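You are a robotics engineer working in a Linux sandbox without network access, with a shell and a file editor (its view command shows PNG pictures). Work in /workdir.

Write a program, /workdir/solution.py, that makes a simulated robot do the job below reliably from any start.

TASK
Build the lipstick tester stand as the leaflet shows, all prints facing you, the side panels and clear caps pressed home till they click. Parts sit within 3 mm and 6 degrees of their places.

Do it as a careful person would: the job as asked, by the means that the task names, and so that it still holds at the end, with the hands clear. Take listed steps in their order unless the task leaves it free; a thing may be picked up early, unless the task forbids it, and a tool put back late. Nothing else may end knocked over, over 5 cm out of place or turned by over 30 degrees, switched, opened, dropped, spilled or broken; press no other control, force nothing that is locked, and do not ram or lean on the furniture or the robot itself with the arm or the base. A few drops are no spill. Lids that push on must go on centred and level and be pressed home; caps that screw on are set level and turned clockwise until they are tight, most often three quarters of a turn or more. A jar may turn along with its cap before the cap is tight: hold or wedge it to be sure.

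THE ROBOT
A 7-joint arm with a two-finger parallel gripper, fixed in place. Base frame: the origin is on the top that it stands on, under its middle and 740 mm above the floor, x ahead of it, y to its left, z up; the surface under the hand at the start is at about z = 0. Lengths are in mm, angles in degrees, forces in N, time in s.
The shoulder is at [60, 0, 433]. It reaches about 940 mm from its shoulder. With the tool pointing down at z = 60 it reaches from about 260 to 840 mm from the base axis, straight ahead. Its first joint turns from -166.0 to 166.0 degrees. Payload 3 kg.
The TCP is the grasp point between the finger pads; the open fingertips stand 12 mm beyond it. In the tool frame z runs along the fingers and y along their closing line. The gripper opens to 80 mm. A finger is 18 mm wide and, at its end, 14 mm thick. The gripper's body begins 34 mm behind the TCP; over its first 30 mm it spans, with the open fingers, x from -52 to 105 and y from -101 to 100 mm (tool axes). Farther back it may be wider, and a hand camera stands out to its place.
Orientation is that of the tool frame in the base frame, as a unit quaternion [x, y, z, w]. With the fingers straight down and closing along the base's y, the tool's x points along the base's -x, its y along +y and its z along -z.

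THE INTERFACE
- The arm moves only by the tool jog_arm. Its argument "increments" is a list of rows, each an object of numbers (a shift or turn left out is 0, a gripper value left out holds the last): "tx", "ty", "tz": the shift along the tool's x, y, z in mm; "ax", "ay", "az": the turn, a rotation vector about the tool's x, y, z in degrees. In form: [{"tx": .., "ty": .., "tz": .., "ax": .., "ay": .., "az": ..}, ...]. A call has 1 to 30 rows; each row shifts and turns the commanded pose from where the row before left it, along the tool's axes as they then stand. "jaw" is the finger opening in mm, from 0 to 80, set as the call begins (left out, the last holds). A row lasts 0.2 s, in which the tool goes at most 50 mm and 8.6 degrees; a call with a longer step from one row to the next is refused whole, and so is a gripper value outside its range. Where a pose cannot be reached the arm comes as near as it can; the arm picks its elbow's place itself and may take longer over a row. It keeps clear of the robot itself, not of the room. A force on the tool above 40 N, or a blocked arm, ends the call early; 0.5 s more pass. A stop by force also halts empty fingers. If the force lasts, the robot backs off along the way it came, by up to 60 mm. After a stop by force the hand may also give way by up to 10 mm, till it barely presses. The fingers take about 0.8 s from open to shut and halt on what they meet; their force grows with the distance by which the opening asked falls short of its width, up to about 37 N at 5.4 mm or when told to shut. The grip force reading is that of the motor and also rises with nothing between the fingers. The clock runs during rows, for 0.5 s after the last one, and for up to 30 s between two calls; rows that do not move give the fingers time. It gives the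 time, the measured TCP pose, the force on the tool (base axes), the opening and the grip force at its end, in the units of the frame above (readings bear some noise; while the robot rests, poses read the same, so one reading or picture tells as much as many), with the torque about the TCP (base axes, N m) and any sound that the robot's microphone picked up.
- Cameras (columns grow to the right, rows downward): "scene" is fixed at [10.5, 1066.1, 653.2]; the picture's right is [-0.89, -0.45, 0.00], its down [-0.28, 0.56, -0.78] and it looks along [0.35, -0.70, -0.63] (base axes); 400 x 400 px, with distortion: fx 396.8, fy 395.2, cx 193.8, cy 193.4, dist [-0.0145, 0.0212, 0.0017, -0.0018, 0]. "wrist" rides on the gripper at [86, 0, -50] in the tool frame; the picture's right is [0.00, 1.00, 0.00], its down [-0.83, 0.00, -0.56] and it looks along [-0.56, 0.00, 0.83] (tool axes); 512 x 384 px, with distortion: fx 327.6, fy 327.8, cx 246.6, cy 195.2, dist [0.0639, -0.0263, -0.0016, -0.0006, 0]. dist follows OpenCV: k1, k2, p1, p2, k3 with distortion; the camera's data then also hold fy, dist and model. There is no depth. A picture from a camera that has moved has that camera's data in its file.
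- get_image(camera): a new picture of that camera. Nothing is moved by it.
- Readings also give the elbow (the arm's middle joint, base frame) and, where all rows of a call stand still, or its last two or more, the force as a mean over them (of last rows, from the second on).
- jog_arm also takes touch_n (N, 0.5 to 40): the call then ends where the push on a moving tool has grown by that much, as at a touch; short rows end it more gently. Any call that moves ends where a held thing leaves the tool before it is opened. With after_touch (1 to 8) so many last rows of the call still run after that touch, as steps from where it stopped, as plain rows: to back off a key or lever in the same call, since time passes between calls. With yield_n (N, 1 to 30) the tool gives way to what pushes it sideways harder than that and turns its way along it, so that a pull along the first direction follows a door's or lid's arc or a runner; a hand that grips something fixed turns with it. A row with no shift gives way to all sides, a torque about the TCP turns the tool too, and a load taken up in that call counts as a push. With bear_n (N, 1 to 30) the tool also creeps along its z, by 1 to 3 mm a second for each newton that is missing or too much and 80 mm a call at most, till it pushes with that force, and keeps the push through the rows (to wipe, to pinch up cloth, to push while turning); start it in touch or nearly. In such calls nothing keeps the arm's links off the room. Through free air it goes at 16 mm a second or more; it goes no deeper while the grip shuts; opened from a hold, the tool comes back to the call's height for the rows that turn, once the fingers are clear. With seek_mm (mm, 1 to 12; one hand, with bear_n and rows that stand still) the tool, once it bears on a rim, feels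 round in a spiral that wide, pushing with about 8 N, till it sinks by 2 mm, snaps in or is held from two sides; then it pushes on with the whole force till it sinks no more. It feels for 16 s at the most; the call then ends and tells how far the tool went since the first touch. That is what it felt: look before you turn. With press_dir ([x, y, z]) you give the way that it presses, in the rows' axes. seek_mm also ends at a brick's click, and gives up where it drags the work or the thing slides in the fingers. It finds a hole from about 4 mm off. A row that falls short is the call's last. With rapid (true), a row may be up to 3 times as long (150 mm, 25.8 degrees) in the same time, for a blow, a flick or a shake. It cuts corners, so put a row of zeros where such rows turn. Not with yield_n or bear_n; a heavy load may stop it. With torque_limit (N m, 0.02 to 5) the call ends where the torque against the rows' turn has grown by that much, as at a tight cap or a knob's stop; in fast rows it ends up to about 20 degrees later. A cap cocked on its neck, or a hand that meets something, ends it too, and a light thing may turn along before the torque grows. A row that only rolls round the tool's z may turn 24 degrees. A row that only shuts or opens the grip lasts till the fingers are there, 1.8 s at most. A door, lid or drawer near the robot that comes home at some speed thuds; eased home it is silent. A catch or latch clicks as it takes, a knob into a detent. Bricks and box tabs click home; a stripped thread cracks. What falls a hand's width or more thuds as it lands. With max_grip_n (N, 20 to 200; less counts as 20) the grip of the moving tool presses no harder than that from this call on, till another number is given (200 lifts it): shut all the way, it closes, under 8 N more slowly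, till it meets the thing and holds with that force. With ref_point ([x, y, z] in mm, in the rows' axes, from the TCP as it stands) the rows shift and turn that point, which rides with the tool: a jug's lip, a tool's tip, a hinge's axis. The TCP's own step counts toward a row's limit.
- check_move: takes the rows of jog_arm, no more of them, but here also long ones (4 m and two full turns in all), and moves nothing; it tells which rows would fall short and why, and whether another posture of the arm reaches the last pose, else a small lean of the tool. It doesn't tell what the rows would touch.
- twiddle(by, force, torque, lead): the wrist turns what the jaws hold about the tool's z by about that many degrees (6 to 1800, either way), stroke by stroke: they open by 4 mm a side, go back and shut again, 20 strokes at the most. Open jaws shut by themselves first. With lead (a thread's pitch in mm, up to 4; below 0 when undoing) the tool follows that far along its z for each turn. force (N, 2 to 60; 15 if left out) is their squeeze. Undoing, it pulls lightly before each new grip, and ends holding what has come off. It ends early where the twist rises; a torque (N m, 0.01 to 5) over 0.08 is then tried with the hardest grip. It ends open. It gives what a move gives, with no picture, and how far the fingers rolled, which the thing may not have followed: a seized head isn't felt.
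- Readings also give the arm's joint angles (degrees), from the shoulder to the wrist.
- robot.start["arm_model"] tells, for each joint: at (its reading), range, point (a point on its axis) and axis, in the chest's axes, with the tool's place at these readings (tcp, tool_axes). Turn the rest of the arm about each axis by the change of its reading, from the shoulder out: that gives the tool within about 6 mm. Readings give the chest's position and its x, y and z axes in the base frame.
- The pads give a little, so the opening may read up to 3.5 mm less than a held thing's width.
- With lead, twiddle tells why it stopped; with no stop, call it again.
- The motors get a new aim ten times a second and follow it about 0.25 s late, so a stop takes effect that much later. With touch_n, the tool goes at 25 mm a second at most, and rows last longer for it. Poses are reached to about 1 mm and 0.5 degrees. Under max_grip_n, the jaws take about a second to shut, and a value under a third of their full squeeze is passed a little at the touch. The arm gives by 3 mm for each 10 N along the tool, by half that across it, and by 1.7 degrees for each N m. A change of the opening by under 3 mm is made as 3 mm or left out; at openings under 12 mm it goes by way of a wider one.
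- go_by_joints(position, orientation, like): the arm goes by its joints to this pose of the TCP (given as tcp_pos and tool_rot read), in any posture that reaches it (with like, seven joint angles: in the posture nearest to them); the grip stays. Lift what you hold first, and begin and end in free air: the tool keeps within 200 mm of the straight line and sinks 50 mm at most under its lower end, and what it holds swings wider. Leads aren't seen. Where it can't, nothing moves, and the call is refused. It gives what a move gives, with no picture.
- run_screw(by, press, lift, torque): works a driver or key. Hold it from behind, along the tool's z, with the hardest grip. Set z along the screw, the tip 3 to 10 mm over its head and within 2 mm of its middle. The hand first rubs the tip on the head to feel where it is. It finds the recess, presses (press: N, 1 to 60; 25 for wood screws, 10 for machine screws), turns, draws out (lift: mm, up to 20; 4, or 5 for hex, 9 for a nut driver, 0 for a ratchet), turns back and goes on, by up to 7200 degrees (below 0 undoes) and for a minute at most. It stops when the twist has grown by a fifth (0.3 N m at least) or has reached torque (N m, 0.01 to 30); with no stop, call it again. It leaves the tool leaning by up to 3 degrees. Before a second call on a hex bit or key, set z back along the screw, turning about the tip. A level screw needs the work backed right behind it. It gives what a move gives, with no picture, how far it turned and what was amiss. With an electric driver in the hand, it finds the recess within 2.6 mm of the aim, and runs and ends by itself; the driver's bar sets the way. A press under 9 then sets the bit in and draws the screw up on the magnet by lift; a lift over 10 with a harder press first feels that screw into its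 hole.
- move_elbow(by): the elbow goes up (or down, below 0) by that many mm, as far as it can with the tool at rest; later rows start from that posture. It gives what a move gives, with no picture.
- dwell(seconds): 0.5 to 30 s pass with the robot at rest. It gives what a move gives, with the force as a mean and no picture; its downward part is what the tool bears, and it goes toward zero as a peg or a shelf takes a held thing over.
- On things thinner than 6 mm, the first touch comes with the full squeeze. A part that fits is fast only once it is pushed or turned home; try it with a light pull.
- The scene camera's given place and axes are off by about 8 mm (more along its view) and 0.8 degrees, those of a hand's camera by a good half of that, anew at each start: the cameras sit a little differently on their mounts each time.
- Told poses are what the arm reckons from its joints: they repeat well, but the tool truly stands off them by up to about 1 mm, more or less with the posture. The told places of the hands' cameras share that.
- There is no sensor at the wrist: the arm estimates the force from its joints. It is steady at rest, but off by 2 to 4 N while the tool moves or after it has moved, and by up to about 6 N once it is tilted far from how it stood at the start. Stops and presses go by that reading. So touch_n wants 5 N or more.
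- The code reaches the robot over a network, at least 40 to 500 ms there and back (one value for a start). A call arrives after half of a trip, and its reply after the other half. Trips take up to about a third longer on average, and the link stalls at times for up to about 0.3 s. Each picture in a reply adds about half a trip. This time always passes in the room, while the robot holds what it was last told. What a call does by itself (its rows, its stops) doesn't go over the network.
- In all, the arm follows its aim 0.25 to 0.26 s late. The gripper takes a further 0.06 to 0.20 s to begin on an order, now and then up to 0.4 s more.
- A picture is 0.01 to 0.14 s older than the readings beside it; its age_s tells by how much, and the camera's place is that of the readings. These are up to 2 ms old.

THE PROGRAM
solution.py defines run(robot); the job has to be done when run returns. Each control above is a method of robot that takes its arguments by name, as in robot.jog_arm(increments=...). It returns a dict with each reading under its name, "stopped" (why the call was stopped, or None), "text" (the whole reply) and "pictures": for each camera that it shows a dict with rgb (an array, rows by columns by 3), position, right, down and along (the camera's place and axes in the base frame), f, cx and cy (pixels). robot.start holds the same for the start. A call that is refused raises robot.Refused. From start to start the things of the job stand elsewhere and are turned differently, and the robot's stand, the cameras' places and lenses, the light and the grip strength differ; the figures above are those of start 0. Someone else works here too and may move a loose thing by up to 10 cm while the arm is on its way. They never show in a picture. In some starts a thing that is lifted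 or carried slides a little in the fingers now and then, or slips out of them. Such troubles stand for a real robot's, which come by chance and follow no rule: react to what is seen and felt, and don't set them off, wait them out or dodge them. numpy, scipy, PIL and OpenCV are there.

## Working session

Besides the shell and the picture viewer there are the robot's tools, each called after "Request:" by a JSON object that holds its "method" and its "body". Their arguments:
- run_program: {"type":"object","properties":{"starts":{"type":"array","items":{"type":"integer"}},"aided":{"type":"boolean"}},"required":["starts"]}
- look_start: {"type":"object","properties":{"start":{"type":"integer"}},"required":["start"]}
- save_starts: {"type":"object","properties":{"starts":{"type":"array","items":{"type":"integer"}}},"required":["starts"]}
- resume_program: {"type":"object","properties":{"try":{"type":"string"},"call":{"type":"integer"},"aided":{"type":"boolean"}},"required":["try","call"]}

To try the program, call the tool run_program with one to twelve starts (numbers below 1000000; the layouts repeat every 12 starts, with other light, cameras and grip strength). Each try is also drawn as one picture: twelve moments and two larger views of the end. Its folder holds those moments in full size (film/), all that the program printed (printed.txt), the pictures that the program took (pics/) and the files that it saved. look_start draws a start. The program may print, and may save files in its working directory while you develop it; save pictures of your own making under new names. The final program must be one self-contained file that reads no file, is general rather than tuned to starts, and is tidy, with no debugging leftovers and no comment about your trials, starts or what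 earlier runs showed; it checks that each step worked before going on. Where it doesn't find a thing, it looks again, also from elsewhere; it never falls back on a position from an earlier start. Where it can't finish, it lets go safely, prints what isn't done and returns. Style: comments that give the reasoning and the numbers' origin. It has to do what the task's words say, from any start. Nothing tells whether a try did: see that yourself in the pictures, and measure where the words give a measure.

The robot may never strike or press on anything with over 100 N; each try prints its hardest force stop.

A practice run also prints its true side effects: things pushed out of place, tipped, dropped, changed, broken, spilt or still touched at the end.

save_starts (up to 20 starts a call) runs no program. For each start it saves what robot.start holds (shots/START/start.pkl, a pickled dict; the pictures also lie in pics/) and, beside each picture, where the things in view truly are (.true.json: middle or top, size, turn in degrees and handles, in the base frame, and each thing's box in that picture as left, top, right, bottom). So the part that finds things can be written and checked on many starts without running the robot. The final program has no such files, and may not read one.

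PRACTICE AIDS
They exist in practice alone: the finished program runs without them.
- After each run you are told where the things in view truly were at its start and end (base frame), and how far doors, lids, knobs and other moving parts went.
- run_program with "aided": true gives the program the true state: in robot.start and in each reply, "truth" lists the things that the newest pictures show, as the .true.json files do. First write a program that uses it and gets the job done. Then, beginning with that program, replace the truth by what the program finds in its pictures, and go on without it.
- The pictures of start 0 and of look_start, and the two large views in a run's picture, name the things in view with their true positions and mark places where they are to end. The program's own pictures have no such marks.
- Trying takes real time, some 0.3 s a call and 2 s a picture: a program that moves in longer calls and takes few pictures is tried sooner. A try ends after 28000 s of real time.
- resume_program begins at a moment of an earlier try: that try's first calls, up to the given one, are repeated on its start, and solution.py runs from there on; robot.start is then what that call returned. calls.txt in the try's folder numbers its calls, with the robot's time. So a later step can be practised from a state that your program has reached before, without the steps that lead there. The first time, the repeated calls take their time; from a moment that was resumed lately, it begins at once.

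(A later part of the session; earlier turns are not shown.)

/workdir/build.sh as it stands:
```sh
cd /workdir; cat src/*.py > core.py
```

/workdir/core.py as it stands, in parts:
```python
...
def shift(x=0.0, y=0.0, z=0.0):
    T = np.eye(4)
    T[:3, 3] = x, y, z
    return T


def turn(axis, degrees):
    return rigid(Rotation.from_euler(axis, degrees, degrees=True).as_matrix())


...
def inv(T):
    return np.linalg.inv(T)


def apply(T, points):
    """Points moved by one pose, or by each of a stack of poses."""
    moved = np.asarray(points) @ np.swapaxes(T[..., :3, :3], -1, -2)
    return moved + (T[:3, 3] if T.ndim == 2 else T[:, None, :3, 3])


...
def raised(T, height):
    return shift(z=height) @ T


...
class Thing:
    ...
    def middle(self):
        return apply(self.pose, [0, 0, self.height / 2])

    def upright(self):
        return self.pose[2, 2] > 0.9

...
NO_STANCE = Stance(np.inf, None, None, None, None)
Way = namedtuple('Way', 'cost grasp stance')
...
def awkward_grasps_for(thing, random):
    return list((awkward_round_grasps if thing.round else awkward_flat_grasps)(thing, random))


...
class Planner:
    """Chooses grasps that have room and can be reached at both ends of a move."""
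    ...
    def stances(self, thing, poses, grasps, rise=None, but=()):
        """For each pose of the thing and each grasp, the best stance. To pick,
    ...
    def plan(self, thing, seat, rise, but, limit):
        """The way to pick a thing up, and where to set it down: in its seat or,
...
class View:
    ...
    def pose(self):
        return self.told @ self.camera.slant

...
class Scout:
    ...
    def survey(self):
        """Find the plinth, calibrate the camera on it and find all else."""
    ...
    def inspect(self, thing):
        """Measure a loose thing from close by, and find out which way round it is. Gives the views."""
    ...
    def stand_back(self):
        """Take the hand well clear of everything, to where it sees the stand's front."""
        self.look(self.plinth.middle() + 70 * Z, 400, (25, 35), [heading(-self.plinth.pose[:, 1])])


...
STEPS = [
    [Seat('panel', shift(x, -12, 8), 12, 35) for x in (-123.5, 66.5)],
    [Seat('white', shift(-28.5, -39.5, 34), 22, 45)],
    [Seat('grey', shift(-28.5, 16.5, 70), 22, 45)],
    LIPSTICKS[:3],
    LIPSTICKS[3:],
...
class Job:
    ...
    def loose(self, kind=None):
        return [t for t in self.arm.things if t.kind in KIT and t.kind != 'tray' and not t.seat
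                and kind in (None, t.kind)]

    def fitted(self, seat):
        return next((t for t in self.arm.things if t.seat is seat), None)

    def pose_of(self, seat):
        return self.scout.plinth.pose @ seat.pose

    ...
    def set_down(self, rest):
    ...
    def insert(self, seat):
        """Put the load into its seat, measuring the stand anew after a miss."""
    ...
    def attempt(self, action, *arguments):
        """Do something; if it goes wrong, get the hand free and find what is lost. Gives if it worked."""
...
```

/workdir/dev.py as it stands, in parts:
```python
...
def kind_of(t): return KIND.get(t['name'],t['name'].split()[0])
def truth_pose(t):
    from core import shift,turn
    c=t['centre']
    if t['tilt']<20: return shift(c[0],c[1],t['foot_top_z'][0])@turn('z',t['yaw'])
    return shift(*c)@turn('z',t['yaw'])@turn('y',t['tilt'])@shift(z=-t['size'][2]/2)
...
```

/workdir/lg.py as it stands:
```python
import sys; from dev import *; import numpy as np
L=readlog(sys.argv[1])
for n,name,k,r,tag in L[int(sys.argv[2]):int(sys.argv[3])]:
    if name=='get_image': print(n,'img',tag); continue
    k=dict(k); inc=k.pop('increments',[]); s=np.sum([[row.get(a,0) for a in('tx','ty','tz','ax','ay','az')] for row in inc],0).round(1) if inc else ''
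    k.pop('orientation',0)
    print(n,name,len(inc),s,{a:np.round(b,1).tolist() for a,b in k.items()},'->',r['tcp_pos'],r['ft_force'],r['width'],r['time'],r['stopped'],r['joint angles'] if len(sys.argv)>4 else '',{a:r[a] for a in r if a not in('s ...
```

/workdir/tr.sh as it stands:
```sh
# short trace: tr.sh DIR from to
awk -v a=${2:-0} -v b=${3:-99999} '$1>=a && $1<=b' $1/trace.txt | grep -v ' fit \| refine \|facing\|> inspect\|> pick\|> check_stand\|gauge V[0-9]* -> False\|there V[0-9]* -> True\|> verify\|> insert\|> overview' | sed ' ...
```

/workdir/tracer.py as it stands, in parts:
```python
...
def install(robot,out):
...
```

```bash
cd /workdir && cat src/a_shapes.py
```

```text
"""Build the lipstick tester stand as its leaflet shows.

The hand camera is first calibrated on the plinth. Every part is then found by
its colours, measured by fitting its outline, picked with a grasp that also
suits its place, felt into its seat, pressed home if it clicks, and checked.
A part that was moved or dropped is simply looked for again.

Units are mm, degrees and N. A pose is a 4 x 4 matrix in the base frame. Each
part's own frame has its origin under its middle, z up and its print facing -y.
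"""
import heapq
from collections import namedtuple
from contextlib import suppress

import cv2
import numpy as np
from scipy.ndimage import gaussian_filter1d
from scipy.optimize import linear_sum_assignment
from scipy.spatial.transform import Rotation


# ------------------------------------------------------------------ geometry

X, Y, Z = np.eye(3)


def shift(x=0.0, y=0.0, z=0.0):
    T = np.eye(4)
    T[:3, 3] = x, y, z
    return T


def turn(axis, degrees):
    return rigid(Rotation.from_euler(axis, degrees, degrees=True).as_matrix())


def rigid(R, p=(0, 0, 0)):
    T = shift(*p)
    T[:3, :3] = R
    return T


def twist(v):
    """The pose for a shift v[:3] and a rotation vector v[3:]."""
    return rigid(cv2.Rodrigues(np.radians(v[3:6]))[0], v[:3])


def twists(v):
    """The same for a stack of them."""
    T = np.tile(np.eye(4), (len(v), 1, 1))
    T[:, :3, :3], T[:, :3, 3] = Rotation.from_rotvec(v[:, 3:], degrees=True).as_matrix(), v[:, :3]
    return T


def untwist(T):
    return np.r_[T[:3, 3], Rotation.from_matrix(T[:3, :3]).as_rotvec(degrees=True)]


def inv(T):
    return np.linalg.inv(T)


def apply(T, points):
    """Points moved by one pose, or by each of a stack of poses."""
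    moved = np.asarray(points) @ np.swapaxes(T[..., :3, :3], -1, -2)
    return moved + (T[:3, 3] if T.ndim == 2 else T[:, None, :3, 3])


def norm(v):
    return np.sqrt(np.sum(np.square(v), axis=-1))


def unit(v):
    return v / np.maximum(norm(v), 1e-9)[..., None]


def heading(v):
    return np.degrees(np.arctan2(v[1], v[0]))


def angle(a, b):
    return np.degrees(np.arccos(np.clip(unit(a) @ unit(b), -1, 1)))


def raised(T, height):
    return shift(z=height) @ T


def hand_down(yaw, lean=0.0):
    """Tool axes, fingers down, the camera looking towards `yaw`. A positive
    lean swings the fingertips that way too, and so lowers the camera."""
    return turn('z', yaw) @ turn('y', 180 - lean)


# -------------------------------------------------------------------- shapes

def spread(half, step):
    """A column of values across -1..1: the middles of pieces of 2 * half at most `step` long."""
    count = int(np.ceil(2 * half / step))
    return (2 * np.arange(count)[:, None] + 1) / count - 1


class Solid(namedtuple('Solid', 'round centre half colour')):
    """A box, or a cylinder along z."""

    def distance(self, points):
        d = np.abs(points - self.centre.astype(points.dtype))
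        x, y, z = (d[..., i] for i in range(3))
        z = z - self.half[2]
        if self.round:
            x = y = np.hypot(x, y) - self.half[0]
            outside = np.hypot(np.maximum(x, 0), np.maximum(z, 0))
        else:
            x, y = x - self.half[0], y - self.half[1]
            outside = np.sqrt(sum(np.maximum(c, 0) ** 2 for c in (x, y, z)))
        return outside + np.minimum(np.maximum(np.maximum(x, y), z), 0)

    def skin(self, step):
        """Points about `step` apart on the surface, edges included."""
        x, y, z = (np.linspace(-1, 1, int(np.ceil(2 * h / step)) + 1) for h in self.half)
        if self.round:
            a = np.linspace(0, 2 * np.pi, max(8, int(6.3 * self.half[0] / step)), endpoint=False)
            grid = np.array([(np.cos(t), np.sin(t), h) for t in a for h in z] + [(0, 0, -1), (0, 0, 1)])
        else:
            grid = np.stack(np.meshgrid(x, y, z), -1).reshape(-1, 3)
            grid = grid[np.abs(grid).max(1) == 1]
        return self.centre + grid * self.half

    def patches(self, step):
        """The surface cut into patches: their middles, and their normals scaled by their areas."""
        cuts = [spread(h, step) for h in self.half]
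        if self.round:
            radius, a = self.half[0], np.pi * spread(np.pi * self.half[0], min(step, 0.8 * self.half[0]))
            ring = np.cos(a) * X + np.sin(a) * Y
            side = np.vstack([ring + z * Z for z in cuts[2]])
            faces = [(side, side * (X + Y), 4 * np.pi * radius * self.half[2])]
            faces += [(np.vstack([0.7 * ring[::2], 0 * Z]) + end * Z, end * Z, np.pi * radius ** 2) for end in (-1, 1)]
        else:
            faces = [(np.array([i * u + j * v + end * w for i in cuts[k - 2] for j in cuts[k - 1]]), end * w,
                      4 * (self.half @ u) * (self.half @ v))
                     for k, (u, v, w) in enumerate(((Y, Z, X), (Z, X, Y), (X, Y, Z))) for end in (-1, 1)]
        return (self.centre + np.vstack([p for p, _, _ in faces]) * self.half,
                np.vstack([np.broadcast_to(n, p.shape) * area / len(p) for p, n, area in faces]))

    def edges(self, eye, step):
        """Points on the edges, and on a cylinder's flanks as seen from `eye`, with their tangents."""
        if self.round:
            a = np.pi * spread(np.pi * self.half[0], step)
            lines = [(np.cos(a) * X + np.sin(a) * Y + end * Z, np.cos(a) * Y - np.sin(a) * X) for end in (-1, 1)]
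            eye = (eye - self.centre)[:2]
            wide = np.arccos(min(self.half[0] / norm(eye), 1))
            lines += [(np.cos(a) * X + np.sin(a) * Y + spread(self.half[2], step) * Z, Z)
                      for a in np.radians(heading(eye)) + [-wide, wide]]
        else:
            lines = [(spread(self.half @ u, step) * u + i * v + j * w, u)
                     for u, v, w in ((X, Y, Z), (Y, Z, X), (Z, X, Y)) for i in (-1, 1) for j in (-1, 1)]
        return (self.centre + np.vstack([p for p, _ in lines]) * self.half,
                np.vstack([np.broadcast_to(t, p.shape) for p, t in lines]))

    def span(self, eye, rays):
        """Where the lines eye + t * ray enter and leave; enter > leave for a miss."""
        eye = eye - self.centre
        safe = np.where(np.abs(rays) < 1e-9, 1e-9, rays)
        a, b = (-self.half - eye) / safe, (self.half - eye) / safe
        enter, leave = np.minimum(a, b), np.maximum(a, b)
        if not self.round:
            return enter.max(-1), leave.min(-1)
        flat = np.sum(safe[..., :2] ** 2, -1)
        middle = -(safe[..., :2] @ eye[:2]) / flat
        square = middle ** 2 - (eye[:2] @ eye[:2] - self.half[0] ** 2) / flat
        reach = np.where(square > 0, np.sqrt(np.abs(square)), -1e9)
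        return np.maximum(enter[..., 2], middle - reach), np.minimum(leave[..., 2], middle + reach)


def box(x, y, z, colour=''):
    """Each of x, y and z is a range, or a width about zero."""
    spans = np.array([s if np.ndim(s) else (-s / 2, s / 2) for s in (x, y, z)], float)
    return Solid(False, spans.mean(1), np.diff(spans)[:, 0] / 2, colour)


def rod(diameter, z, colour='', x=0.0, y=0.0):
    across = np.array([-diameter, diameter]) / 2
    return box(x + across, y + across, z, colour)._replace(round=True)


# The kit, measured on rectified close-ups from the calibrated hand camera.
SHADES = ('violet', 'cocoa', 'sand', 'ruby', 'coral', 'peony')
SHAPES = {
    'plinth': [box(286.6, 143.6, (0, 20), 'any')],
    'panel': [box(6, 100, (0, 26), 'maroon'), box(6, (0, 50), (0, 62), 'maroon'),
              box(6, (-36, -20), (0, 48), 'maroon'), box(6, (20, 36), (0, 84), 'maroon')],
    'white': [box(216, 34, (0, 18))],
    'grey': [box(216, 34, (0, 18))],
    'cap': [rod(20.7, (0, 43.8), 'clear')],
    'pot': [rod(40, (0.3, 44), 'teal'), rod(41, (44, 54), 'white')],
    'card': [box(170, 3, (0, 200), 'white')],
    'tray': [box(197, 147, (0, 18))],
    'rack': [box(192, (-70, 132), (0, 26))],
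    'leaflet': [box(423, (0, 4), (0, 303), 'white')],
    'easel': [box(416, (0, 197), (-4, 0)), box(256, (70, 197), (0, 130))],  # its foot, and its two ribs
    'mount': [box((-190, 146), (-131, 213), (60, 100)), rod(270, (0, 60))],
    'column': [rod(165, (100, 500))],
    'pole': [rod(80, (100, 1200))],
    # Keep-outs: the wall, the shop's goods beside the kit's patch, and all that is not yet surveyed.
    'wall': [box(3000, (0, 400), (0, 1200))],
    'goods': [box((0, 400), 900, (0, 140))],
    'sign': [box((0, 400), (0, 400), (0, 320))],
    'unseen': [box(4000, 4000, (-600, 0))],
}
KEEP_OUTS = ('easel', 'wall', 'goods', 'sign', 'unseen')
# Cocoa and sand are one hue, darker or lighter, and are told apart only side by side.
SHAPES.update({shade: [rod(20.6, (0, 36), hue), rod(15.9, (36, 56), 'gold'), rod(12, (56, 72), hue)]
               for shade, hue in zip(SHADES, ('violet', 'brown', 'brown', 'ruby', 'coral', 'peony'))})
# Prints and holes, as skins that only the camera cares about. The sides of the
# plinth and the bars mirror the table, so that their tops alone show their colour.
MARKS = {
    'plinth': [box(286.6, 143.6, (19.9, 20.01), 'black')],
    'card': [box(170, (-1.6, -1.5), (0, 145), 'pink'), box(170, (-1.6, -1.5), (145, 200))],
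    'tray': [rod(22.5, (18, 18.1), 'hole', 51.5 * (i - 1.5), 51.5 * (j - 1)) for i in range(4) for j in range(3)],
}
MARKS.update({bar: [box(216, 34, (18, 18.1), bar)] + [rod(22.4, (18.1, 18.2), 'hole', x) for x in (-54, 0, 54)]
              for bar in ('white', 'grey')})
MARKS.update({shade: [rod(12.2, (65, 76), 'any')] for shade in SHADES})  # the tip is cut aslant


class Thing:
    def __init__(self, kind, pose, margin=0.0):
        self.take_for(kind)
        self.pose = pose
        self.margin = margin  # how much more room it needs, being less well known
        self.seat = None  # its place on the stand, once it is there
        self.home = False  # if it has clicked there, where it has to
        self.sure = False  # if it is known which way round it is
        self.askew = False  # if it leans on something
        self.steady = False  # if it has been missed, but turned out not to have moved
        self.cleared = False  # if it is known to be out of the stand's shadow
        self.views = []  # the pictures that it was found in, while it has not been moved
        self.suits = None  # for a lipstick, how well each shade suits it
        self.mishaps = 0

    def take_for(self, kind):
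        self.kind, self.solids = kind, SHAPES[kind]
        self.looks = self.solids + MARKS.get(kind, [])
        self.coloured = [s for s in self.looks if s.colour not in ('', 'any')]
        self.round = self.solids[0].round
        self.height = max(s.centre[2] + s.half[2] for s in self.solids)

    def skin(self, step=10):
        return np.vstack([s.skin(step) for s in self.solids])

    def middle(self):
        return apply(self.pose, [0, 0, self.height / 2])

    def upright(self):
        return self.pose[2, 2] > 0.9

    def inverted(self):
        return self.round and self.pose[2, 2] < -0.7

    def hit(self, eye, rays):
        """For each ray, how far it goes to the thing, and the solid that it meets."""
        back = inv(self.pose)
        spans = np.array([s.span(apply(back, eye), rays @ back[:3, :3].T) for s in self.looks])
        depth = np.where((spans[:, 0] < spans[:, 1]) & (spans[:, 0] > 0), spans[:, 0], np.inf)
        return depth.min(0), depth.argmin(0)

    def distance(self, points):
        local = apply(inv(self.pose).astype(points.dtype), points)
        return np.min([s.distance(local) for s in self.solids], axis=0) - self.margin


def flipped(thing):
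    """The pose that fills the same room the other way round."""
    return thing.pose @ (shift(z=thing.height) @ turn('x', 180) if thing.round else turn('z', 180))


# The hand in the tool frame, from the given figures and pictures of its sides:
# palm, body, the block opposite the camera, the camera and its stalk.
HAND = np.vstack([
    box(38, 196, (-40, -34)).skin(9), box(46, 206, (-60, -44)).skin(14),
    box(60, 206, (-115, -75)).skin(25), box((-54, -30), 34, (-82, -45)).skin(9),
    apply(shift(94, 0, -66) @ turn('y', -34), box(26, 30, 26).skin(9)),
    apply(shift(55, 0, -85) @ turn('y', -25), box(60, 10, 10).skin(10)),
    box(88, (-92, 60), (-165, -115)).skin(28)])
FINGER = np.vstack([box(18, (0, 14), (-8, 12)).skin(5), box(20, (6, 22), (-18, -14)).skin(7),
                    box(21, (12, 27), (-34, -23)).skin(7)])


def fingers(opening):
    one = FINGER + [0, opening / 2, 0]
    return np.vstack([one, one * [1, -1, 1]])


def room_around(points, things, enough=30.0):
    """For each of a stack of point sets, its least distance to the things."""
    points = points.astype(np.float32)
    room = np.full(len(points), enough)
    for thing in things:
        corners = apply(thing.pose, thing.skin(1e3))
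        pad = enough + thing.margin + 0.1 * thing.solids[0].half[0] * thing.round
        low, high = corners.min(0) - pad, corners.max(0) + pad
        near = points[..., 2] < high[2]
        for i in range(2):
            near &= (points[..., i] > low[i]) & (points[..., i] < high[i])
        if near.any():
            np.minimum.at(room, np.nonzero(near)[0], thing.distance(points[near]))
    return room
```

```bash
cd /workdir && sh build.sh && cat > cardtest3.py <<'EOF'
# dev: the card is held d mm higher than believed, as after a slide
import core,tracer,numpy as np,dev
from core import *
def run(robot):
    r=dev.Log(robot); tracer.install(r,open('trace.txt','w'))
    job=Job(r); job.scout.survey(); seat=STEPS[-1][0]; arm=job.arm
    pick=Job.pick; D=[0]
    def p(s,thing,way,views):
        d=D[0]; D[0]=0
        st=way.stance; way=way._replace(stance=st._replace(pose=raised(st.pose,d),start=raised(st.start,d)),grasp=way.grasp._replace(pose=shift(z=d)@way.grasp.pose))
        pick(s,thing,way,views); arm.hold=arm.hold@shift(z=d)
    Job.pick=p
    def y():
        job.scout.stand_back()
        tr={dev.kind_of(t):t for t in r.truth}; P=dev.truth_pose(tr['plinth'])
        if P[:2,1]@P[:2,3]<0: P=P@turn('z',180)
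        return apply(inv(P),tr['card']['centre']).round(1)
    for d in (20,0,12,6,24):
        D[0]=d
        for k in range(4):
            if job.attempt(job.mount,seat,k): break
        print('slide',d,'tries',k+1,'call',r.n,y())
        card=job.fitted(seat)
        if not card: return
        if d==20: home=job.origin
        # back to the rack
        views=job.scout.inspect(card); card.seat=None; card.home=False
        way,rest=job.planner.plan(card,job.pose_of(seat),seat.rise,[],9)
        job.pick(card,way,views); job.set_down(home); card.mishaps=0
EOF
cat > solution.py <<'EOF'
import sys; sys.path.insert(0,'/workdir')
from cardtest3 import run
EOF
```

```text
(no output)
```

Request:
{"method": "run_program", "body": {"starts": [90,98], "aided": true}}

```text
start 90: the program ran to its end; ended at 671 s after 346 calls; force stops 0; side effects: none; picture: runs/059_start90/film.png
truly, at the start (base frame, mm): lipstick stand plinth middle [500.0, 33.0, 10.0], turned -135.0 degrees; white tier bar middle [398.0, 180.0, 9.0], turned -139.0 degrees; ruby tester lipstick middle [248.0, 182.0, 38.0], turned -3.0 degrees; coral tester lipstick middle [680.0, 154.0, 38.0], turned 99.0 degrees; peony tester lipstick middle [851.0, 152.0, 38.0], turned 9.0 degrees; grey tier bar middle [421.0, 121.0, 9.0], turned 44.0 degrees; violet tester lipstick middle [803.0, 226.0, 38.0], turned 98.0 degrees; cocoa tester lipstick middle [727.0, 331.0, 38.0], turned -37.0 degrees; sand tester lipstick middle [744.0, 214.0, 38.0], turned -45.0 degrees; header card middle [325.0, -186.0, 104.0], turned -140.0 degrees; applicator pot middle [210.0, 53.0, 27.0], turned 3.0 degrees; stepped side panel middle [287.0, -78.0, 58.0], turned -140.0 degrees; stepped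 side panel middle [226.0, -130.0, 58.0], turned -140.0 degrees; clear lipstick cap middle [364.0, 347.0, 11.0], turned -21.0 degrees; clear lipstick cap middle [546.0, 488.0, 11.0], turned -132.0 degrees; clear lipstick cap middle [430.0, 430.0, 11.0], turned -56.0 degrees
truly, at the end (base frame, mm): lipstick stand plinth middle [500.0, 33.0, 10.0], turned -135.0 degrees; white tier bar middle [398.0, 180.0, 9.0], turned -139.0 degrees; ruby tester lipstick middle [248.0, 182.0, 38.0], turned -3.0 degrees; coral tester lipstick middle [680.0, 154.0, 38.0], turned 99.0 degrees; peony tester lipstick middle [851.0, 152.0, 38.0], turned 9.0 degrees; grey tier bar middle [421.0, 121.0, 9.0], turned 44.0 degrees; violet tester lipstick middle [803.0, 226.0, 38.0], turned 98.0 degrees; cocoa tester lipstick middle [727.0, 331.0, 38.0], turned -37.0 degrees; sand tester lipstick middle [744.0, 214.0, 38.0], turned -45.0 degrees; header card middle [327.0, -186.0, 104.0], turned -140.0 degrees; applicator pot middle [210.0, 53.0, 27.0], turned 3.0 degrees; stepped side panel middle [288.0, -78.0, 58.0], turned -140.0 degrees; stepped side panel middle [227.0, -130.0, 58.0], turned -140.0 degrees; clear lipstick cap middle [364.0, 347.0, 11.0], turned -21.0 degrees; clear lipstick cap middle [546.0, 488.0, 11.0], turned -132.0 degrees; clear lipstick cap middle [430.0, 430.0, 11.0], turned -56.0 degrees
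slide 20 tries 1 call 89 [-28.3  62.2 106. ]
slide 0 tries 1 call 140 [-28.3  60.8 106. ]
slide 12 tries 1 call 203 [-28.3  60.8 106. ]
slide 6 tries 1 call 259 [-28.3  60.8 106. ]
slide 24 tries 1 call 321 [-28.3  60.8 106. ]

start 98: the program crashed; ended at 614 s after 319 calls; force stops 0; side effects: none; picture: runs/059_start98/film.png
truly, at the start (base frame, mm): lipstick stand plinth middle [597.0, 91.0, 10.0], turned -141.0 degrees; white tier bar middle [460.0, 253.0, 9.0], turned -132.0 degrees; ruby tester lipstick middle [469.0, 470.0, 38.0], turned 7.0 degrees; coral tester lipstick middle [890.0, 231.0, 38.0], turned -159.0 degrees; peony tester lipstick middle [796.0, 230.0, 38.0], turned -130.0 degrees; grey tier bar middle [525.0, 202.0, 9.0], turned -130.0 degrees; violet tester lipstick middle [840.0, 273.0, 38.0], turned 134.0 degrees; cocoa tester lipstick middle [803.0, 179.0, 38.0], turned 31.0 degrees; sand tester lipstick middle [398.0, 314.0, 38.0], turned -55.0 degrees; header card middle [431.0, -134.0, 104.0], turned -137.0 degrees; applicator pot middle [323.0, 251.0, 27.0], turned 19.0 degrees; stepped side panel middle [388.0, -28.0, 58.0], turned -137.0 degrees; stepped side panel middle [329.0, -82.0, 58.0], turned -137.0 degrees; clear lipstick cap middle [546.0, 507.0, 11.0], turned 82.0 degrees; clear lipstick cap middle [612.0, 320.0, 11.0], turned 153.0 degrees; clear lipstick cap middle [619.0, 526.0, 11.0], turned -122.0 degrees
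truly, at the end (base frame, mm): lipstick stand plinth middle [597.0, 91.0, 10.0], turned -141.0 degrees; white tier bar middle [460.0, 253.0, 9.0], turned -132.0 degrees; ruby tester lipstick middle [469.0, 470.0, 38.0], turned 7.0 degrees; coral tester lipstick middle [890.0, 231.0, 38.0], turned -159.0 degrees; peony tester lipstick middle [796.0, 230.0, 38.0], turned -130.0 degrees; grey tier bar middle [525.0, 202.0, 9.0], turned -130.0 degrees; violet tester lipstick middle [840.0, 273.0, 38.0], turned 134.0 degrees; cocoa tester lipstick middle [803.0, 179.0, 38.0], turned 31.0 degrees; sand tester lipstick middle [398.0, 314.0, 38.0], turned -55.0 degrees; header card middle [624.0, 41.0, 115.0], turned -141.0 degrees; applicator pot middle [323.0, 251.0, 27.0], turned 19.0 degrees; stepped side panel middle [390.0, -29.0, 58.0], turned -137.0 degrees; stepped side panel middle [331.0, -83.0, 58.0], turned -137.0 degrees; clear lipstick cap middle [546.0, 507.0, 11.0], turned 82.0 degrees; clear lipstick cap middle [612.0, 320.0, 11.0], turned 153.0 degrees; clear lipstick cap middle [619.0, 526.0, 11.0], turned -122.0 degrees
slide 20 tries 1 call 90 [-29.9  61.6 106. ]
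slide 0 tries 1 call 149 [-29.3  62.3 106. ]
slide 12 tries 1 call 213 [-29.9  61.6 106. ]
Trying again: the card does not sit well.
slide 6 tries 2 call 303 [-29.9  61.6 106. ]
Traceback (most recent call last):
  File "/workdir/cardtest3.py", line 29, in run
    job.pick(card,way,views); job.set_down(home); card.mishaps=0
                              ~~~~~~~~~~~~^^^^^^
  File "/workdir/tracer.py", line 28, in g
    try: r=f(*a,**k)
           ~^^^^^^^^
  File "/workdir/core.py", line 1785, in set_down
    thing, stance = self.arm.held, self.hover(rest, 35)
                                   ~~~~~~~~~~^^^^^^^^^^
  File "/workdir/core.py", line 1728, in hover
    arm.travel(stance.start, stance.q)
    ~~~~~~~~~~^^^^^^^^^^^^^^^^^^^^^^^^
  File "/workdir/core.py", line 621, in travel
    self.line(raised(self.pose, lift))
    ~~~~~~~~~^^^^^^^^^^^^^^^^^^^^^^^^^
  File "/workdir/core.py", line 510, in line
    if self.jog(goal, step, **options)['stopped']:
       ~~~~~~~~^^^^^^^^^^^^^^^^^^^^^^^
  File "/workdir/core.py", line 496, in jog
    if self.take(self.robot.jog_arm(increments=rows[first:first + 30], **options))['stopped']:
       ~~~~~~~~~^^^^^^^^^^^^^^^^^^^^^^^^^^^^^^^^^^^^^^^^^^^^^^^^^^^^^^^^^^^^^^^^^^
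  File "/workdir/core.py", line 438, in take
    raise Lost(thing, [(before + self.pose[:3, 3]) / 2, before])
core.Lost: the card is not where it should be
```

```bash
cd /workdir && sh tr.sh runs/059_start90 60 330 170 | grep -v 'search\|find_' | head -80; echo; awk '$1>=230' runs/059_start98/trace.txt | sed 's/  */ /g' | cut -c1-170; python3 lg.py runs/059_start98 305 330
```

```text
 71 125 29 feel_in (543.1 -8.9 192.0 y-134.9 t160.0) 14 -> [31.70 False]
 74 131 29 feel_in (536.7 -2.5 206.0 y-134.9 t160.0) 0 -> [19.50 False]
 77 137 29 gauge_card stance(c0.0 o14.2) 14 -> True
 79 144 29 feel_in (543.1 -8.9 211.4 y-134.9 t160.0) 14 -> [0.40 True]
 95 167 32 plan card(563.2 10.4 6.0 y-135.0) (562.7 10.9 6.0 y-134.9) 34 [] 9 -> [way(c0.0 grasp(28 0 175 lean0 c0.0) yaw45 tilt1 o15) (562.7 10.9 6.0 y-134.9)]
 104 182 33 > set_down (324.5 -185.1 4.0 y-140.2)
 109 196 34 feel_in (304.4 -204.8 179.0 y-140.2 t179.3) 22.02 -> [-0.06 True]
 112 201 34 > mount seat:card(-28,60) 0
 119 210 36 plan card(325.4 -184.9 4.0 y-140.2) (562.7 10.9 6.0 y-134.9) 34 [] 9 -> [way(c2.0 grasp(28 0 186 lean20 c1.0) yaw40 tilt20 o15) (562.7 10.9 6.0 y-134.9)]
 132 235 37 feel_in (543.0 -8.9 192.0 y-134.9 t160.0) 14 -> [-0.30 True]
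 147 257 39 plan card(563.0 10.4 6.0 y-135.0) (562.6 11.1 6.0 y-134.9) 34 [] 9 -> [way(c0.0 grasp(28 0 175 lean0 c0.0) yaw45 tilt0 o15) (562.6 11.1 6.0 y-134.9)]
 156 271 40 > set_down (324.5 -185.1 4.0 y-140.2)
 160 283 41 feel_in (304.4 -204.8 179.0 y-140.2 t179.3) 22.02 -> [0.14 True]
 162 286 41 > mount seat:card(-28,60) 0
 169 296 43 plan card(325.1 -185.4 4.0 y-140.2) (562.6 11.1 6.0 y-134.9) 34 [] 9 -> [way(c2.0 grasp(28 0 186 lean20 c1.0) yaw40 tilt20 o15) (562.6 11.1 6.0 y-134.9)]
 185 340 44 feel_in (542.9 -8.7 192.0 y-134.9 t160.0) 14 -> [12.00 False]
 189 348 44 feel_in (536.5 -2.4 206.0 y-134.9 t160.0) 0 -> [12.10 False]
 192 354 44 gauge_card stance(c0.0 o14.6) 14 -> True
 195 363 44 feel_in (542.9 -8.7 204.0 y-134.9 t160.0) 14 -> [-0.30 True]
 210 386 47 plan card(563.0 10.3 6.0 y-134.9) (562.7 11.0 6.0 y-134.9) 34 [] 9 -> [way(c0.0 grasp(28 0 175 lean0 c0.0) yaw45 tilt1 o15) (562.7 11.0 6.0 y-134.9)]
 219 401 48 > set_down (324.5 -185.1 4.0 y-140.2)
 223 413 50 feel_in (304.4 -204.8 179.0 y-140.2 t179.3) 22.02 -> [0.04 True]
 225 416 50 > mount seat:card(-28,60) 0
 232 426 52 plan card(325.2 -185.4 4.0 y-140.2) (562.7 11.0 6.0 y-134.9) 34 [] 9 -> [way(c2.0 grasp(28 0 186 lean20 c1.0) yaw40 tilt20 o15) (562.7 11.0 6.0 y-134.9)]
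 247 470 53 feel_in (543.0 -8.8 192.0 y-134.9 t160.0) 14 -> [5.80 True]
 265 496 55 plan card(563.5 10.7 6.0 y-134.9) (562.9 11.1 6.0 y-134.9) 34 [] 9 -> [way(c0.0 grasp(28 0 175 lean0 c0.0) yaw45 tilt0 o15) (562.9 11.1 6.0 y-134.9)]
 274 510 56 > set_down (324.5 -185.1 4.0 y-140.2)
 279 523 56 feel_in (304.4 -204.8 179.0 y-140.2 t179.3) 22.02 -> [-0.06 True]
 282 527 56 > mount seat:card(-28,60) 0
 289 536 59 plan card(325.1 -185.2 4.0 y-140.2) (562.9 11.1 6.0 y-134.9) 34 [] 9 -> [way(c1.9 grasp(28 0 186 lean20 c1.0) yaw40 tilt20 o15) (562.9 11.1 6.0 y-134.9)]
 305 581 60 feel_in (543.1 -8.7 192.0 y-134.9 t160.0) 14 -> [23.60 False]
 309 588 60 feel_in (536.7 -2.4 206.0 y-134.9 t160.0) 0 -> [23.60 False]
 312 594 60 gauge_card stance(c0.0 o14.0) 14 -> True
 314 601 60 feel_in (543.1 -8.7 215.4 y-134.9 t160.0) 14 -> [0.20 True]
 328 622 62 plan card(563.1 10.2 6.0 y-134.9) (562.9 11.1 6.0 y-134.9) 34 [] 9 -> [way(c0.0 grasp(28 0 175 lean0 c0.0) yaw45 tilt1 o15) (562.9 11.1 6.0 y-134.9)]

 233 451 56 feel_in (412.2 -154.2 178.5 y-137.1 t179.2) 22.42 -> [0.55 True]
 235 454 56 > mount seat:card(-28,60) 0
 235 454 56 > inspect card(431.1 -133.2 3.6 y-137.1)
 240 462 58 refine card(431.1 -133.2 3.6 y-137.1) [V240] -> 0.74 now card(432.9 -134.9 3.5 y-136.9)
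 242 464 58 refine card(432.9 -134.9 3.5 y-136.9) [V240 V242] -> 0.72 now card(432.4 -134.4 3.6 y-137.0)
 242 464 58 refine panel(389.1 -28.2 16.0 y-137.2) [V4 V7 V10 V13 V17 V20] -> 0.47 now panel(389.1 -28.3 16.0 y-137.2)
 242 464 58 refine panel(330.7 -82.8 16.0 y-137.4) [V4 V7 V10 V13 V17 V20] -> 0.46 now panel(330.6 -82.7 16.0 y-137.4)
 242 464 58 plan card(432.4 -134.4 3.6 y-137.0) (658.6 62.5 6.0 y-140.7) 34 [] 9 -> [way(c0.0 grasp(28 0 175 lean0 c0.0) yaw43 tilt1 o15) (658.6 62.5 6.0 y-140.7)]
 242 464 58 > pick card(432.4 -134.4 3.6 y-137.0) way(c0.0 grasp(28 0 181 lean0 c0.0) yaw43 tilt1 o15) [V240 V242]
 248 475 60 refine card(432.4 -134.4 3.6 y-137.0) [V248] -> 0.65 now card(431.6 -133.7 3.6 y-136.8)
 248 475 60 refine card(431.6 -133.7 3.6 y-136.8) [V240 V242 V248] -> 0.70 now card(432.1 -134.3 3.6 y-136.9)
 252 482 60 > insert seat:card(-28,60)
 256 486 60 stand_is_there V256 -> True
 259 512 60 feel_in (636.9 44.8 181.0 y-140.7 t180.0) 14 -> [5.70 True]
 263 521 60 > verify card(658.6 62.5 6.0 y-140.7)
 263 521 60 > check_stand card(658.6 62.5 6.0 y-140.7) []
 267 526 61 refine plinth(598.5 90.9 -0.0 y-140.7) [V267] -> 0.74 now plinth(598.6 90.9 -0.0 y-140.6)
 267 526 61 fit card(659.3 61.6 5.9 y-140.3 t2.0) 0.66
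 267 526 61 > check_stand card(658.7 62.6 6.0 y-140.6) [V267]
 270 530 61 refine plinth(598.6 90.9 -0.0 y-140.6) [V270] -> 0.76 now plinth(598.4 90.6 -0.0 y-140.7)
 270 530 61 fit card(658.8 61.7 7.7 y-140.9) 0.63
 270 530 61 > check_stand card(658.5 62.4 6.0 y-140.7) [V267 V270]
 274 536 62 refine plinth(598.5 90.8 -0.0 y-140.7) [V274] -> 0.70 now plinth(598.6 91.3 -0.0 y-140.7)
 274 536 62 fit card(658.5 62.2 7.1 y-140.8 t2.0) 0.63
 274 536 62 ! verify Trouble the card does not sit well
 274 536 62 ! mount Trouble the card does not sit well
 274 536 62 > mount seat:card(-28,60) 1
 274 536 62 > inspect card(658.5 62.2 7.1 y-140.8 t2.0)
 277 540 63 refine card(658.5 62.2 7.1 y-140.8 t2.0) [V277] -> 0.68 now card(659.6 60.9 7.8 y-140.5)
 280 544 63 refine card(659.6 60.9 7.8 y-140.5) [V277 V280] -> 0.69 now card(658.9 61.5 8.0 y-140.7)
 282 546 63 refine card(658.9 61.5 8.0 y-140.7) [V277 V280 V282] -> 0.69 now card(659.1 61.3 8.1 y-140.7)
 282 546 63 plan card(659.1 61.3 8.1 y-140.7) (658.6 62.7 6.0 y-140.7) 34 [] 9 -> [way(c0.0 grasp(28 0 175 lean0 c0.0) yaw39 tilt1 o15) (658.6 62.7 6.0 y-140.7)]
 282 546 63 > pick card(659.1 61.3 8.1 y-140.7) way(c0.0 grasp(28 0 175 lean0 c0.0) yaw39 tilt1 o15) [V277 V280 V282]
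 288 557 65 refine card(659.1 61.3 8.1 y-140.7) [V288] -> 0.50 now card(662.3 64.2 4.8 y-140.6 t2.0)
 288 557 65 refine card(662.3 64.2 4.8 y-140.6 t2.0) [V277 V280 V282 V288] -> 0.63 now card(658.7 61.9 6.6 y-140.6 t2.0)
 292 564 65 > insert seat:card(-28,60)
 294 566 65 stand_is_there V294 -> True
 295 572 65 feel_in (636.9 44.9 181.0 y-140.7 t180.0) 14 -> [0.80 True]
 299 581 65 > verify card(658.6 62.7 6.0 y-140.7)
 299 581 65 > check_stand card(658.6 62.7 6.0 y-140.7) []
 303 587 67 refine plinth(598.5 91.0 -0.0 y-140.7) [V303] -> 0.77 now plinth(598.1 90.7 -0.0 y-140.7)
 303 587 67 fit card(658.6 62.4 6.0 y-140.8) 0.61
 305 591 67 > inspect card(658.4 62.5 6.0 y-140.7)
 307 594 67 refine card(658.4 62.5 6.0 y-140.7) [V307] -> 0.60 now card(659.0 62.9 6.0 y-140.6)
 309 595 67 refine card(659.0 62.9 6.0 y-140.6) [V307 V309] -> 0.66 now card(659.3 62.7 6.0 y-140.7)
 309 595 67 plan card(659.3 62.7 6.0 y-140.7) (658.4 62.5 6.0 y-140.7) 34 [] 9 -> [way(c0.0 grasp(28 0 175 lean0 c0.0) yaw39 tilt1 o15) (658.4 62.5 6.0 y-140.7)]
 309 595 67 > pick card(659.3 62.7 6.0 y-140.7) way(c0.0 grasp(28 0 175 lean0 c0.0) yaw39 tilt1 o15) [V307 V309]
 314 603 68 refine card(659.3 62.7 6.0 y-140.7) [V314] -> 0.52 now card(658.0 62.2 6.0 y-140.5)
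 314 603 68 refine card(658.0 62.2 6.0 y-140.5) [V307 V309 V314] -> 0.61 now card(659.7 62.2 6.0 y-140.8)
 318 611 68 > set_down (431.1 -133.2 3.6 y-137.1)
 319 613 69 ! set_down Lost the card is not where it should be
305 img 
306 jog_arm 6 [-104.3  -84.5   32.6  -21.6    4.8   28.7] {} -> [632.1, 169.5, 323.2] [-0.4, 2.9, 0.3] 14.4 593.5 None  {}
307 img 
308 jog_arm 2 [  1.8 -58.4   0.7 -12.9  -0.7  -3.7] {} -> [623.2, 116.1, 345.1] [1.7, 0.2, 1.7] 14.4 595.4 None  {}
309 img 
310 jog_arm 2 [-0. -0.  0.  0.  0.  0.] {'jaw': 15.0} -> [622.4, 116.3, 345.2] [1.4, 0.3, 1.7] 14.4 598.3 None  {}
311 go_by_joints 0  {'position': [637.7, 83.5, 285.3], 'like': [9.7, 20.7, -1.0, 111.3, -2.2, 57.0, -6.4]} -> [637.9, 83.4, 285.7] [1.1, 1.0, -0.2] 14.4 600.3 None  {}
312 go_by_joints 0  {'position': [640.5, 41.4, 235.9], 'like': [4.1, 22.0, -0.1, 120.0, 1.6, 38.8, -36.5]} -> [640.4, 41.1, 235.5] [0.5, 2.6, 0.0] 14.4 602.1 None  {}
313 jog_arm 1 [ 0.  0. -0.  0.  0.  0.] {} -> [640.7, 41.1, 235.9] [1.2, 3.0, 0.0] 14.4 603.2 None  {}
314 img 
315 jog_arm 1 [ 0.   1.  10.   0.4 -0.   0. ] {} -> [639.7, 42.6, 226.0] [0.4, 2.6, 0.2] 14.4 605.1 None  {}
316 jog_arm 9 [ 0.  0. 45.  0.  0.  0.] {'touch_n': 9} -> [639.6, 42.6, 180.4] [1.0, 3.1, -0.2] 14.4 607.8 None  {}
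317 jog_arm 2 [0. 0. 0. 0. 0. 0.] {'jaw': 0.0, 'max_grip_n': 200} -> [639.5, 42.7, 180.7] [-0.1, 4.0, 0.4] 2.9 609.3 None  {}
318 jog_arm 2 [  0.    0.3 -20.    0.    0.    0. ] {} -> [639.6, 42.7, 200.8] [1.0, 1.0, 0.2] 2.9 610.6 None  {}
319 jog_arm 2 [ -0.1   0.4 -44.8  -0.1  -0.2   0.1] {} -> [639.7, 42.5, 245.5] [0.3, 1.4, -0.9] 0.0 613.3 stopped in row 2: the held thing left the tool; the commanded pose is now the measured one  {'stopped in row 2': 'the held thing left the tool; the commanded pose is now the measured one'}
```

```bash
cd /workdir && cat > pushtest.py <<'EOF'
# dev: push lying caps; take standing things with strongly tilted grasps
import core,tracer,numpy as np,dev
from core import *
def run(robot):
    r=dev.Log(robot); tracer.install(r,open('trace.txt','w'))
    job=Job(r); job.scout.survey(); arm=job.arm
    caps=[t for t in job.loose('cap') if not t.upright()][:2]
    for c in caps:
        m=c.middle(); job.scout.inspect(c); old=list(arm.things)
        job.attempt(job.push_out,c)
        new=[t for t in arm.things if t not in old]
        print('push',r.n,m.round(),[t.middle().round() for t in new])
    ways=Planner.ways
    def w(s,thing,but=()):
        gs=[g for g in awkward_grasps_for(thing,arm.random) if abs(g.pose[2,1])>np.sin(np.radians(22))]
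        st=s.stances(thing,[thing.pose],gs,but=but)[0]
        return sorted([Way(g.cost+x.cost,g,x) for g,x in zip(gs,st) if x is not NO_STANCE],key=lambda w:w.cost)
    for kind in ('ruby','sand','violet','pot'):
        t=job.loose(kind)[0]; Planner.ways=w
        ok=job.attempt(job.move_aside,t); Planner.ways=ways
        t=job.loose(kind)[0]
        job.attempt(job.scout.inspect,t)
        print(kind,r.n,ok,tracer.fmt(t),[(x['centre'],x['tilt']) for x in r.truth if dev.kind_of(x)==kind])
EOF
cat > solution.py <<'EOF'
import sys; sys.path.insert(0,'/workdir')
from pushtest import run
EOF
```

```text
(no output)
```

Request:
{"method": "run_program", "body": {"starts": [90,93], "aided": true}}

```text
start 90: the program ran to its end; ended at 408 s after 212 calls; force stops 0; side effects: none; picture: runs/060_start90/film.png
truly, at the start (base frame, mm): lipstick stand plinth middle [500.0, 33.0, 10.0], turned -135.0 degrees; white tier bar middle [398.0, 180.0, 9.0], turned -139.0 degrees; ruby tester lipstick middle [248.0, 182.0, 38.0], turned -3.0 degrees; coral tester lipstick middle [680.0, 154.0, 38.0], turned 99.0 degrees; peony tester lipstick middle [851.0, 152.0, 38.0], turned 9.0 degrees; grey tier bar middle [421.0, 121.0, 9.0], turned 44.0 degrees; violet tester lipstick middle [803.0, 226.0, 38.0], turned 98.0 degrees; cocoa tester lipstick middle [727.0, 331.0, 38.0], turned -37.0 degrees; sand tester lipstick middle [744.0, 214.0, 38.0], turned -45.0 degrees; header card middle [325.0, -186.0, 104.0], turned -140.0 degrees; applicator pot middle [210.0, 53.0, 27.0], turned 3.0 degrees; stepped side panel middle [287.0, -78.0, 58.0], turned -140.0 degrees; stepped side panel middle [226.0, -130.0, 58.0], turned -140.0 degrees;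 clear lipstick cap middle [364.0, 347.0, 11.0], turned -21.0 degrees; clear lipstick cap middle [546.0, 488.0, 11.0], turned -132.0 degrees; clear lipstick cap middle [430.0, 430.0, 11.0], turned -56.0 degrees
truly, at the end (base frame, mm): lipstick stand plinth middle [500.0, 33.0, 10.0], turned -135.0 degrees; white tier bar middle [398.0, 180.0, 9.0], turned -139.0 degrees; ruby tester lipstick middle [385.0, 352.0, 38.0], turned 23.0 degrees; coral tester lipstick middle [680.0, 154.0, 38.0], turned 99.0 degrees; peony tester lipstick middle [851.0, 152.0, 38.0], turned 9.0 degrees; grey tier bar middle [421.0, 121.0, 9.0], turned 44.0 degrees; violet tester lipstick middle [372.0, 421.0, 38.0], turned -20.0 degrees; cocoa tester lipstick middle [727.0, 331.0, 38.0], turned -37.0 degrees; sand tester lipstick middle [462.0, 327.0, 38.0], turned 88.0 degrees; applicator pot middle [315.0, 227.0, 27.0], turned 25.0 degrees; stepped side panel middle [287.0, -78.0, 58.0], turned -140.0 degrees; stepped side panel middle [226.0, -130.0, 58.0], turned -140.0 degrees; clear lipstick cap middle [331.0, 363.0, 10.0], turned -111.0 degrees; clear lipstick cap middle [546.0, 488.0, 11.0], turned -132.0 degrees; clear lipstick cap middle [430.0, 430.0, 11.0], turned -56.0 degrees; clear lipstick cap middle [377.0, 297.0, 11.0], turned -100.0 degrees
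Looking again: the cap is not where it should be.
push 78 [370. 259.  10.] [array([377., 297.,  10.])]
Looking again: the cap is not where it should be.
push 111 [364. 347.  10.] [array([332., 364.,  10.])]
ruby 135 True ruby(385.9 351.1 0.0 y0.0) [([385.0, 352.0, 38.0], 0)]
sand 158 True sand(461.7 326.1 0.0 y0.0) [([462.0, 327.0, 38.0], 0)]
violet 186 True violet(372.0 420.5 0.0 y0.0) [([372.0, 421.0, 38.0], 0)]
pot 212 True pot(314.8 227.6 -0.3 y0.0) [([315.0, 227.0, 27.0], 0)]

start 93: the program ran to its end; ended at 317 s after 189 calls; force stops 0; side effects: none; picture: runs/060_start93/film.png
truly, at the start (base frame, mm): lipstick stand plinth middle [447.0, -331.0, 10.0], turned 180.0 degrees; white tier bar middle [418.0, -118.0, 9.0], turned 178.0 degrees; ruby tester lipstick middle [693.0, -38.0, 38.0], turned 80.0 degrees; coral tester lipstick middle [622.0, -156.0, 38.0], turned -180.0 degrees; peony tester lipstick middle [467.0, -28.0, 38.0], turned -63.0 degrees; grey tier bar middle [396.0, -199.0, 9.0], turned 173.0 degrees; violet tester lipstick middle [551.0, -179.0, 38.0], turned -73.0 degrees; cocoa tester lipstick middle [603.0, -204.0, 38.0], turned -25.0 degrees; sand tester lipstick middle [689.0, -405.0, 38.0], turned -99.0 degrees; header card middle [138.0, -390.0, 104.0], turned 179.0 degrees; applicator pot middle [261.0, -25.0, 27.0], turned -179.0 degrees; stepped side panel middle [180.0, -284.0, 58.0], turned 179.0 degrees; stepped side panel middle [100.0, -282.0, 58.0], turned 179.0 degrees; clear lipstick cap middle [815.0, -264.0, 11.0], turned -125.0 degrees; clear lipstick cap middle [567.0, -444.0, 11.0], turned 7.0 degrees; clear lipstick cap middle [629.0, -391.0, 11.0], turned -32.0 degrees
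truly, at the end (base frame, mm): lipstick stand plinth middle [447.0, -331.0, 10.0], turned 180.0 degrees; white tier bar middle [418.0, -118.0, 9.0], turned 178.0 degrees; ruby tester lipstick middle [666.0, 31.0, 38.0], turned 149.0 degrees; coral tester lipstick middle [622.0, -156.0, 38.0], turned -180.0 degrees; peony tester lipstick middle [467.0, -28.0, 38.0], turned -63.0 degrees; grey tier bar middle [396.0, -199.0, 9.0], turned 173.0 degrees; violet tester lipstick middle [551.0, 32.0, 38.0], turned 55.0 degrees; cocoa tester lipstick middle [603.0, -204.0, 38.0], turned -25.0 degrees; sand tester lipstick middle [589.0, -121.0, 38.0], turned 174.0 degrees; header card middle [138.0, -390.0, 104.0], turned 179.0 degrees; applicator pot middle [543.0, -36.0, 27.0], turned 102.0 degrees; stepped side panel middle [180.0, -284.0, 58.0], turned 179.0 degrees; stepped side panel middle [100.0, -282.0, 58.0], turned 179.0 degrees; clear lipstick cap middle [815.0, -264.0, 11.0], turned -125.0 degrees; clear lipstick cap middle [533.0, -443.0, 10.0], turned -89.0 degrees; clear lipstick cap middle [629.0, -391.0, 11.0], turned -32.0 degrees
Looking again: the cap is not where it should be.
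push 75 [ 567. -446.   10.] [array([ 532., -446.,   10.])]
Looking again: the cap is not where it should be.
push 99 [604. -57.  10.] [array([631., -46.,  10.])]
ruby 118 True ruby(666.2 29.5 0.0 y0.0) [([666.0, 31.0, 38.0], 0)]
sand 145 True sand(589.3 -122.7 0.0 y0.0) [([589.0, -121.0, 38.0], 0)]
violet 169 True violet(552.3 30.8 0.0 y0.0) [([551.0, 32.0, 38.0], 0)]
pot 189 True pot(543.6 -36.6 -0.3 y0.0) [([543.0, -36.0, 27.0], 0)]
```

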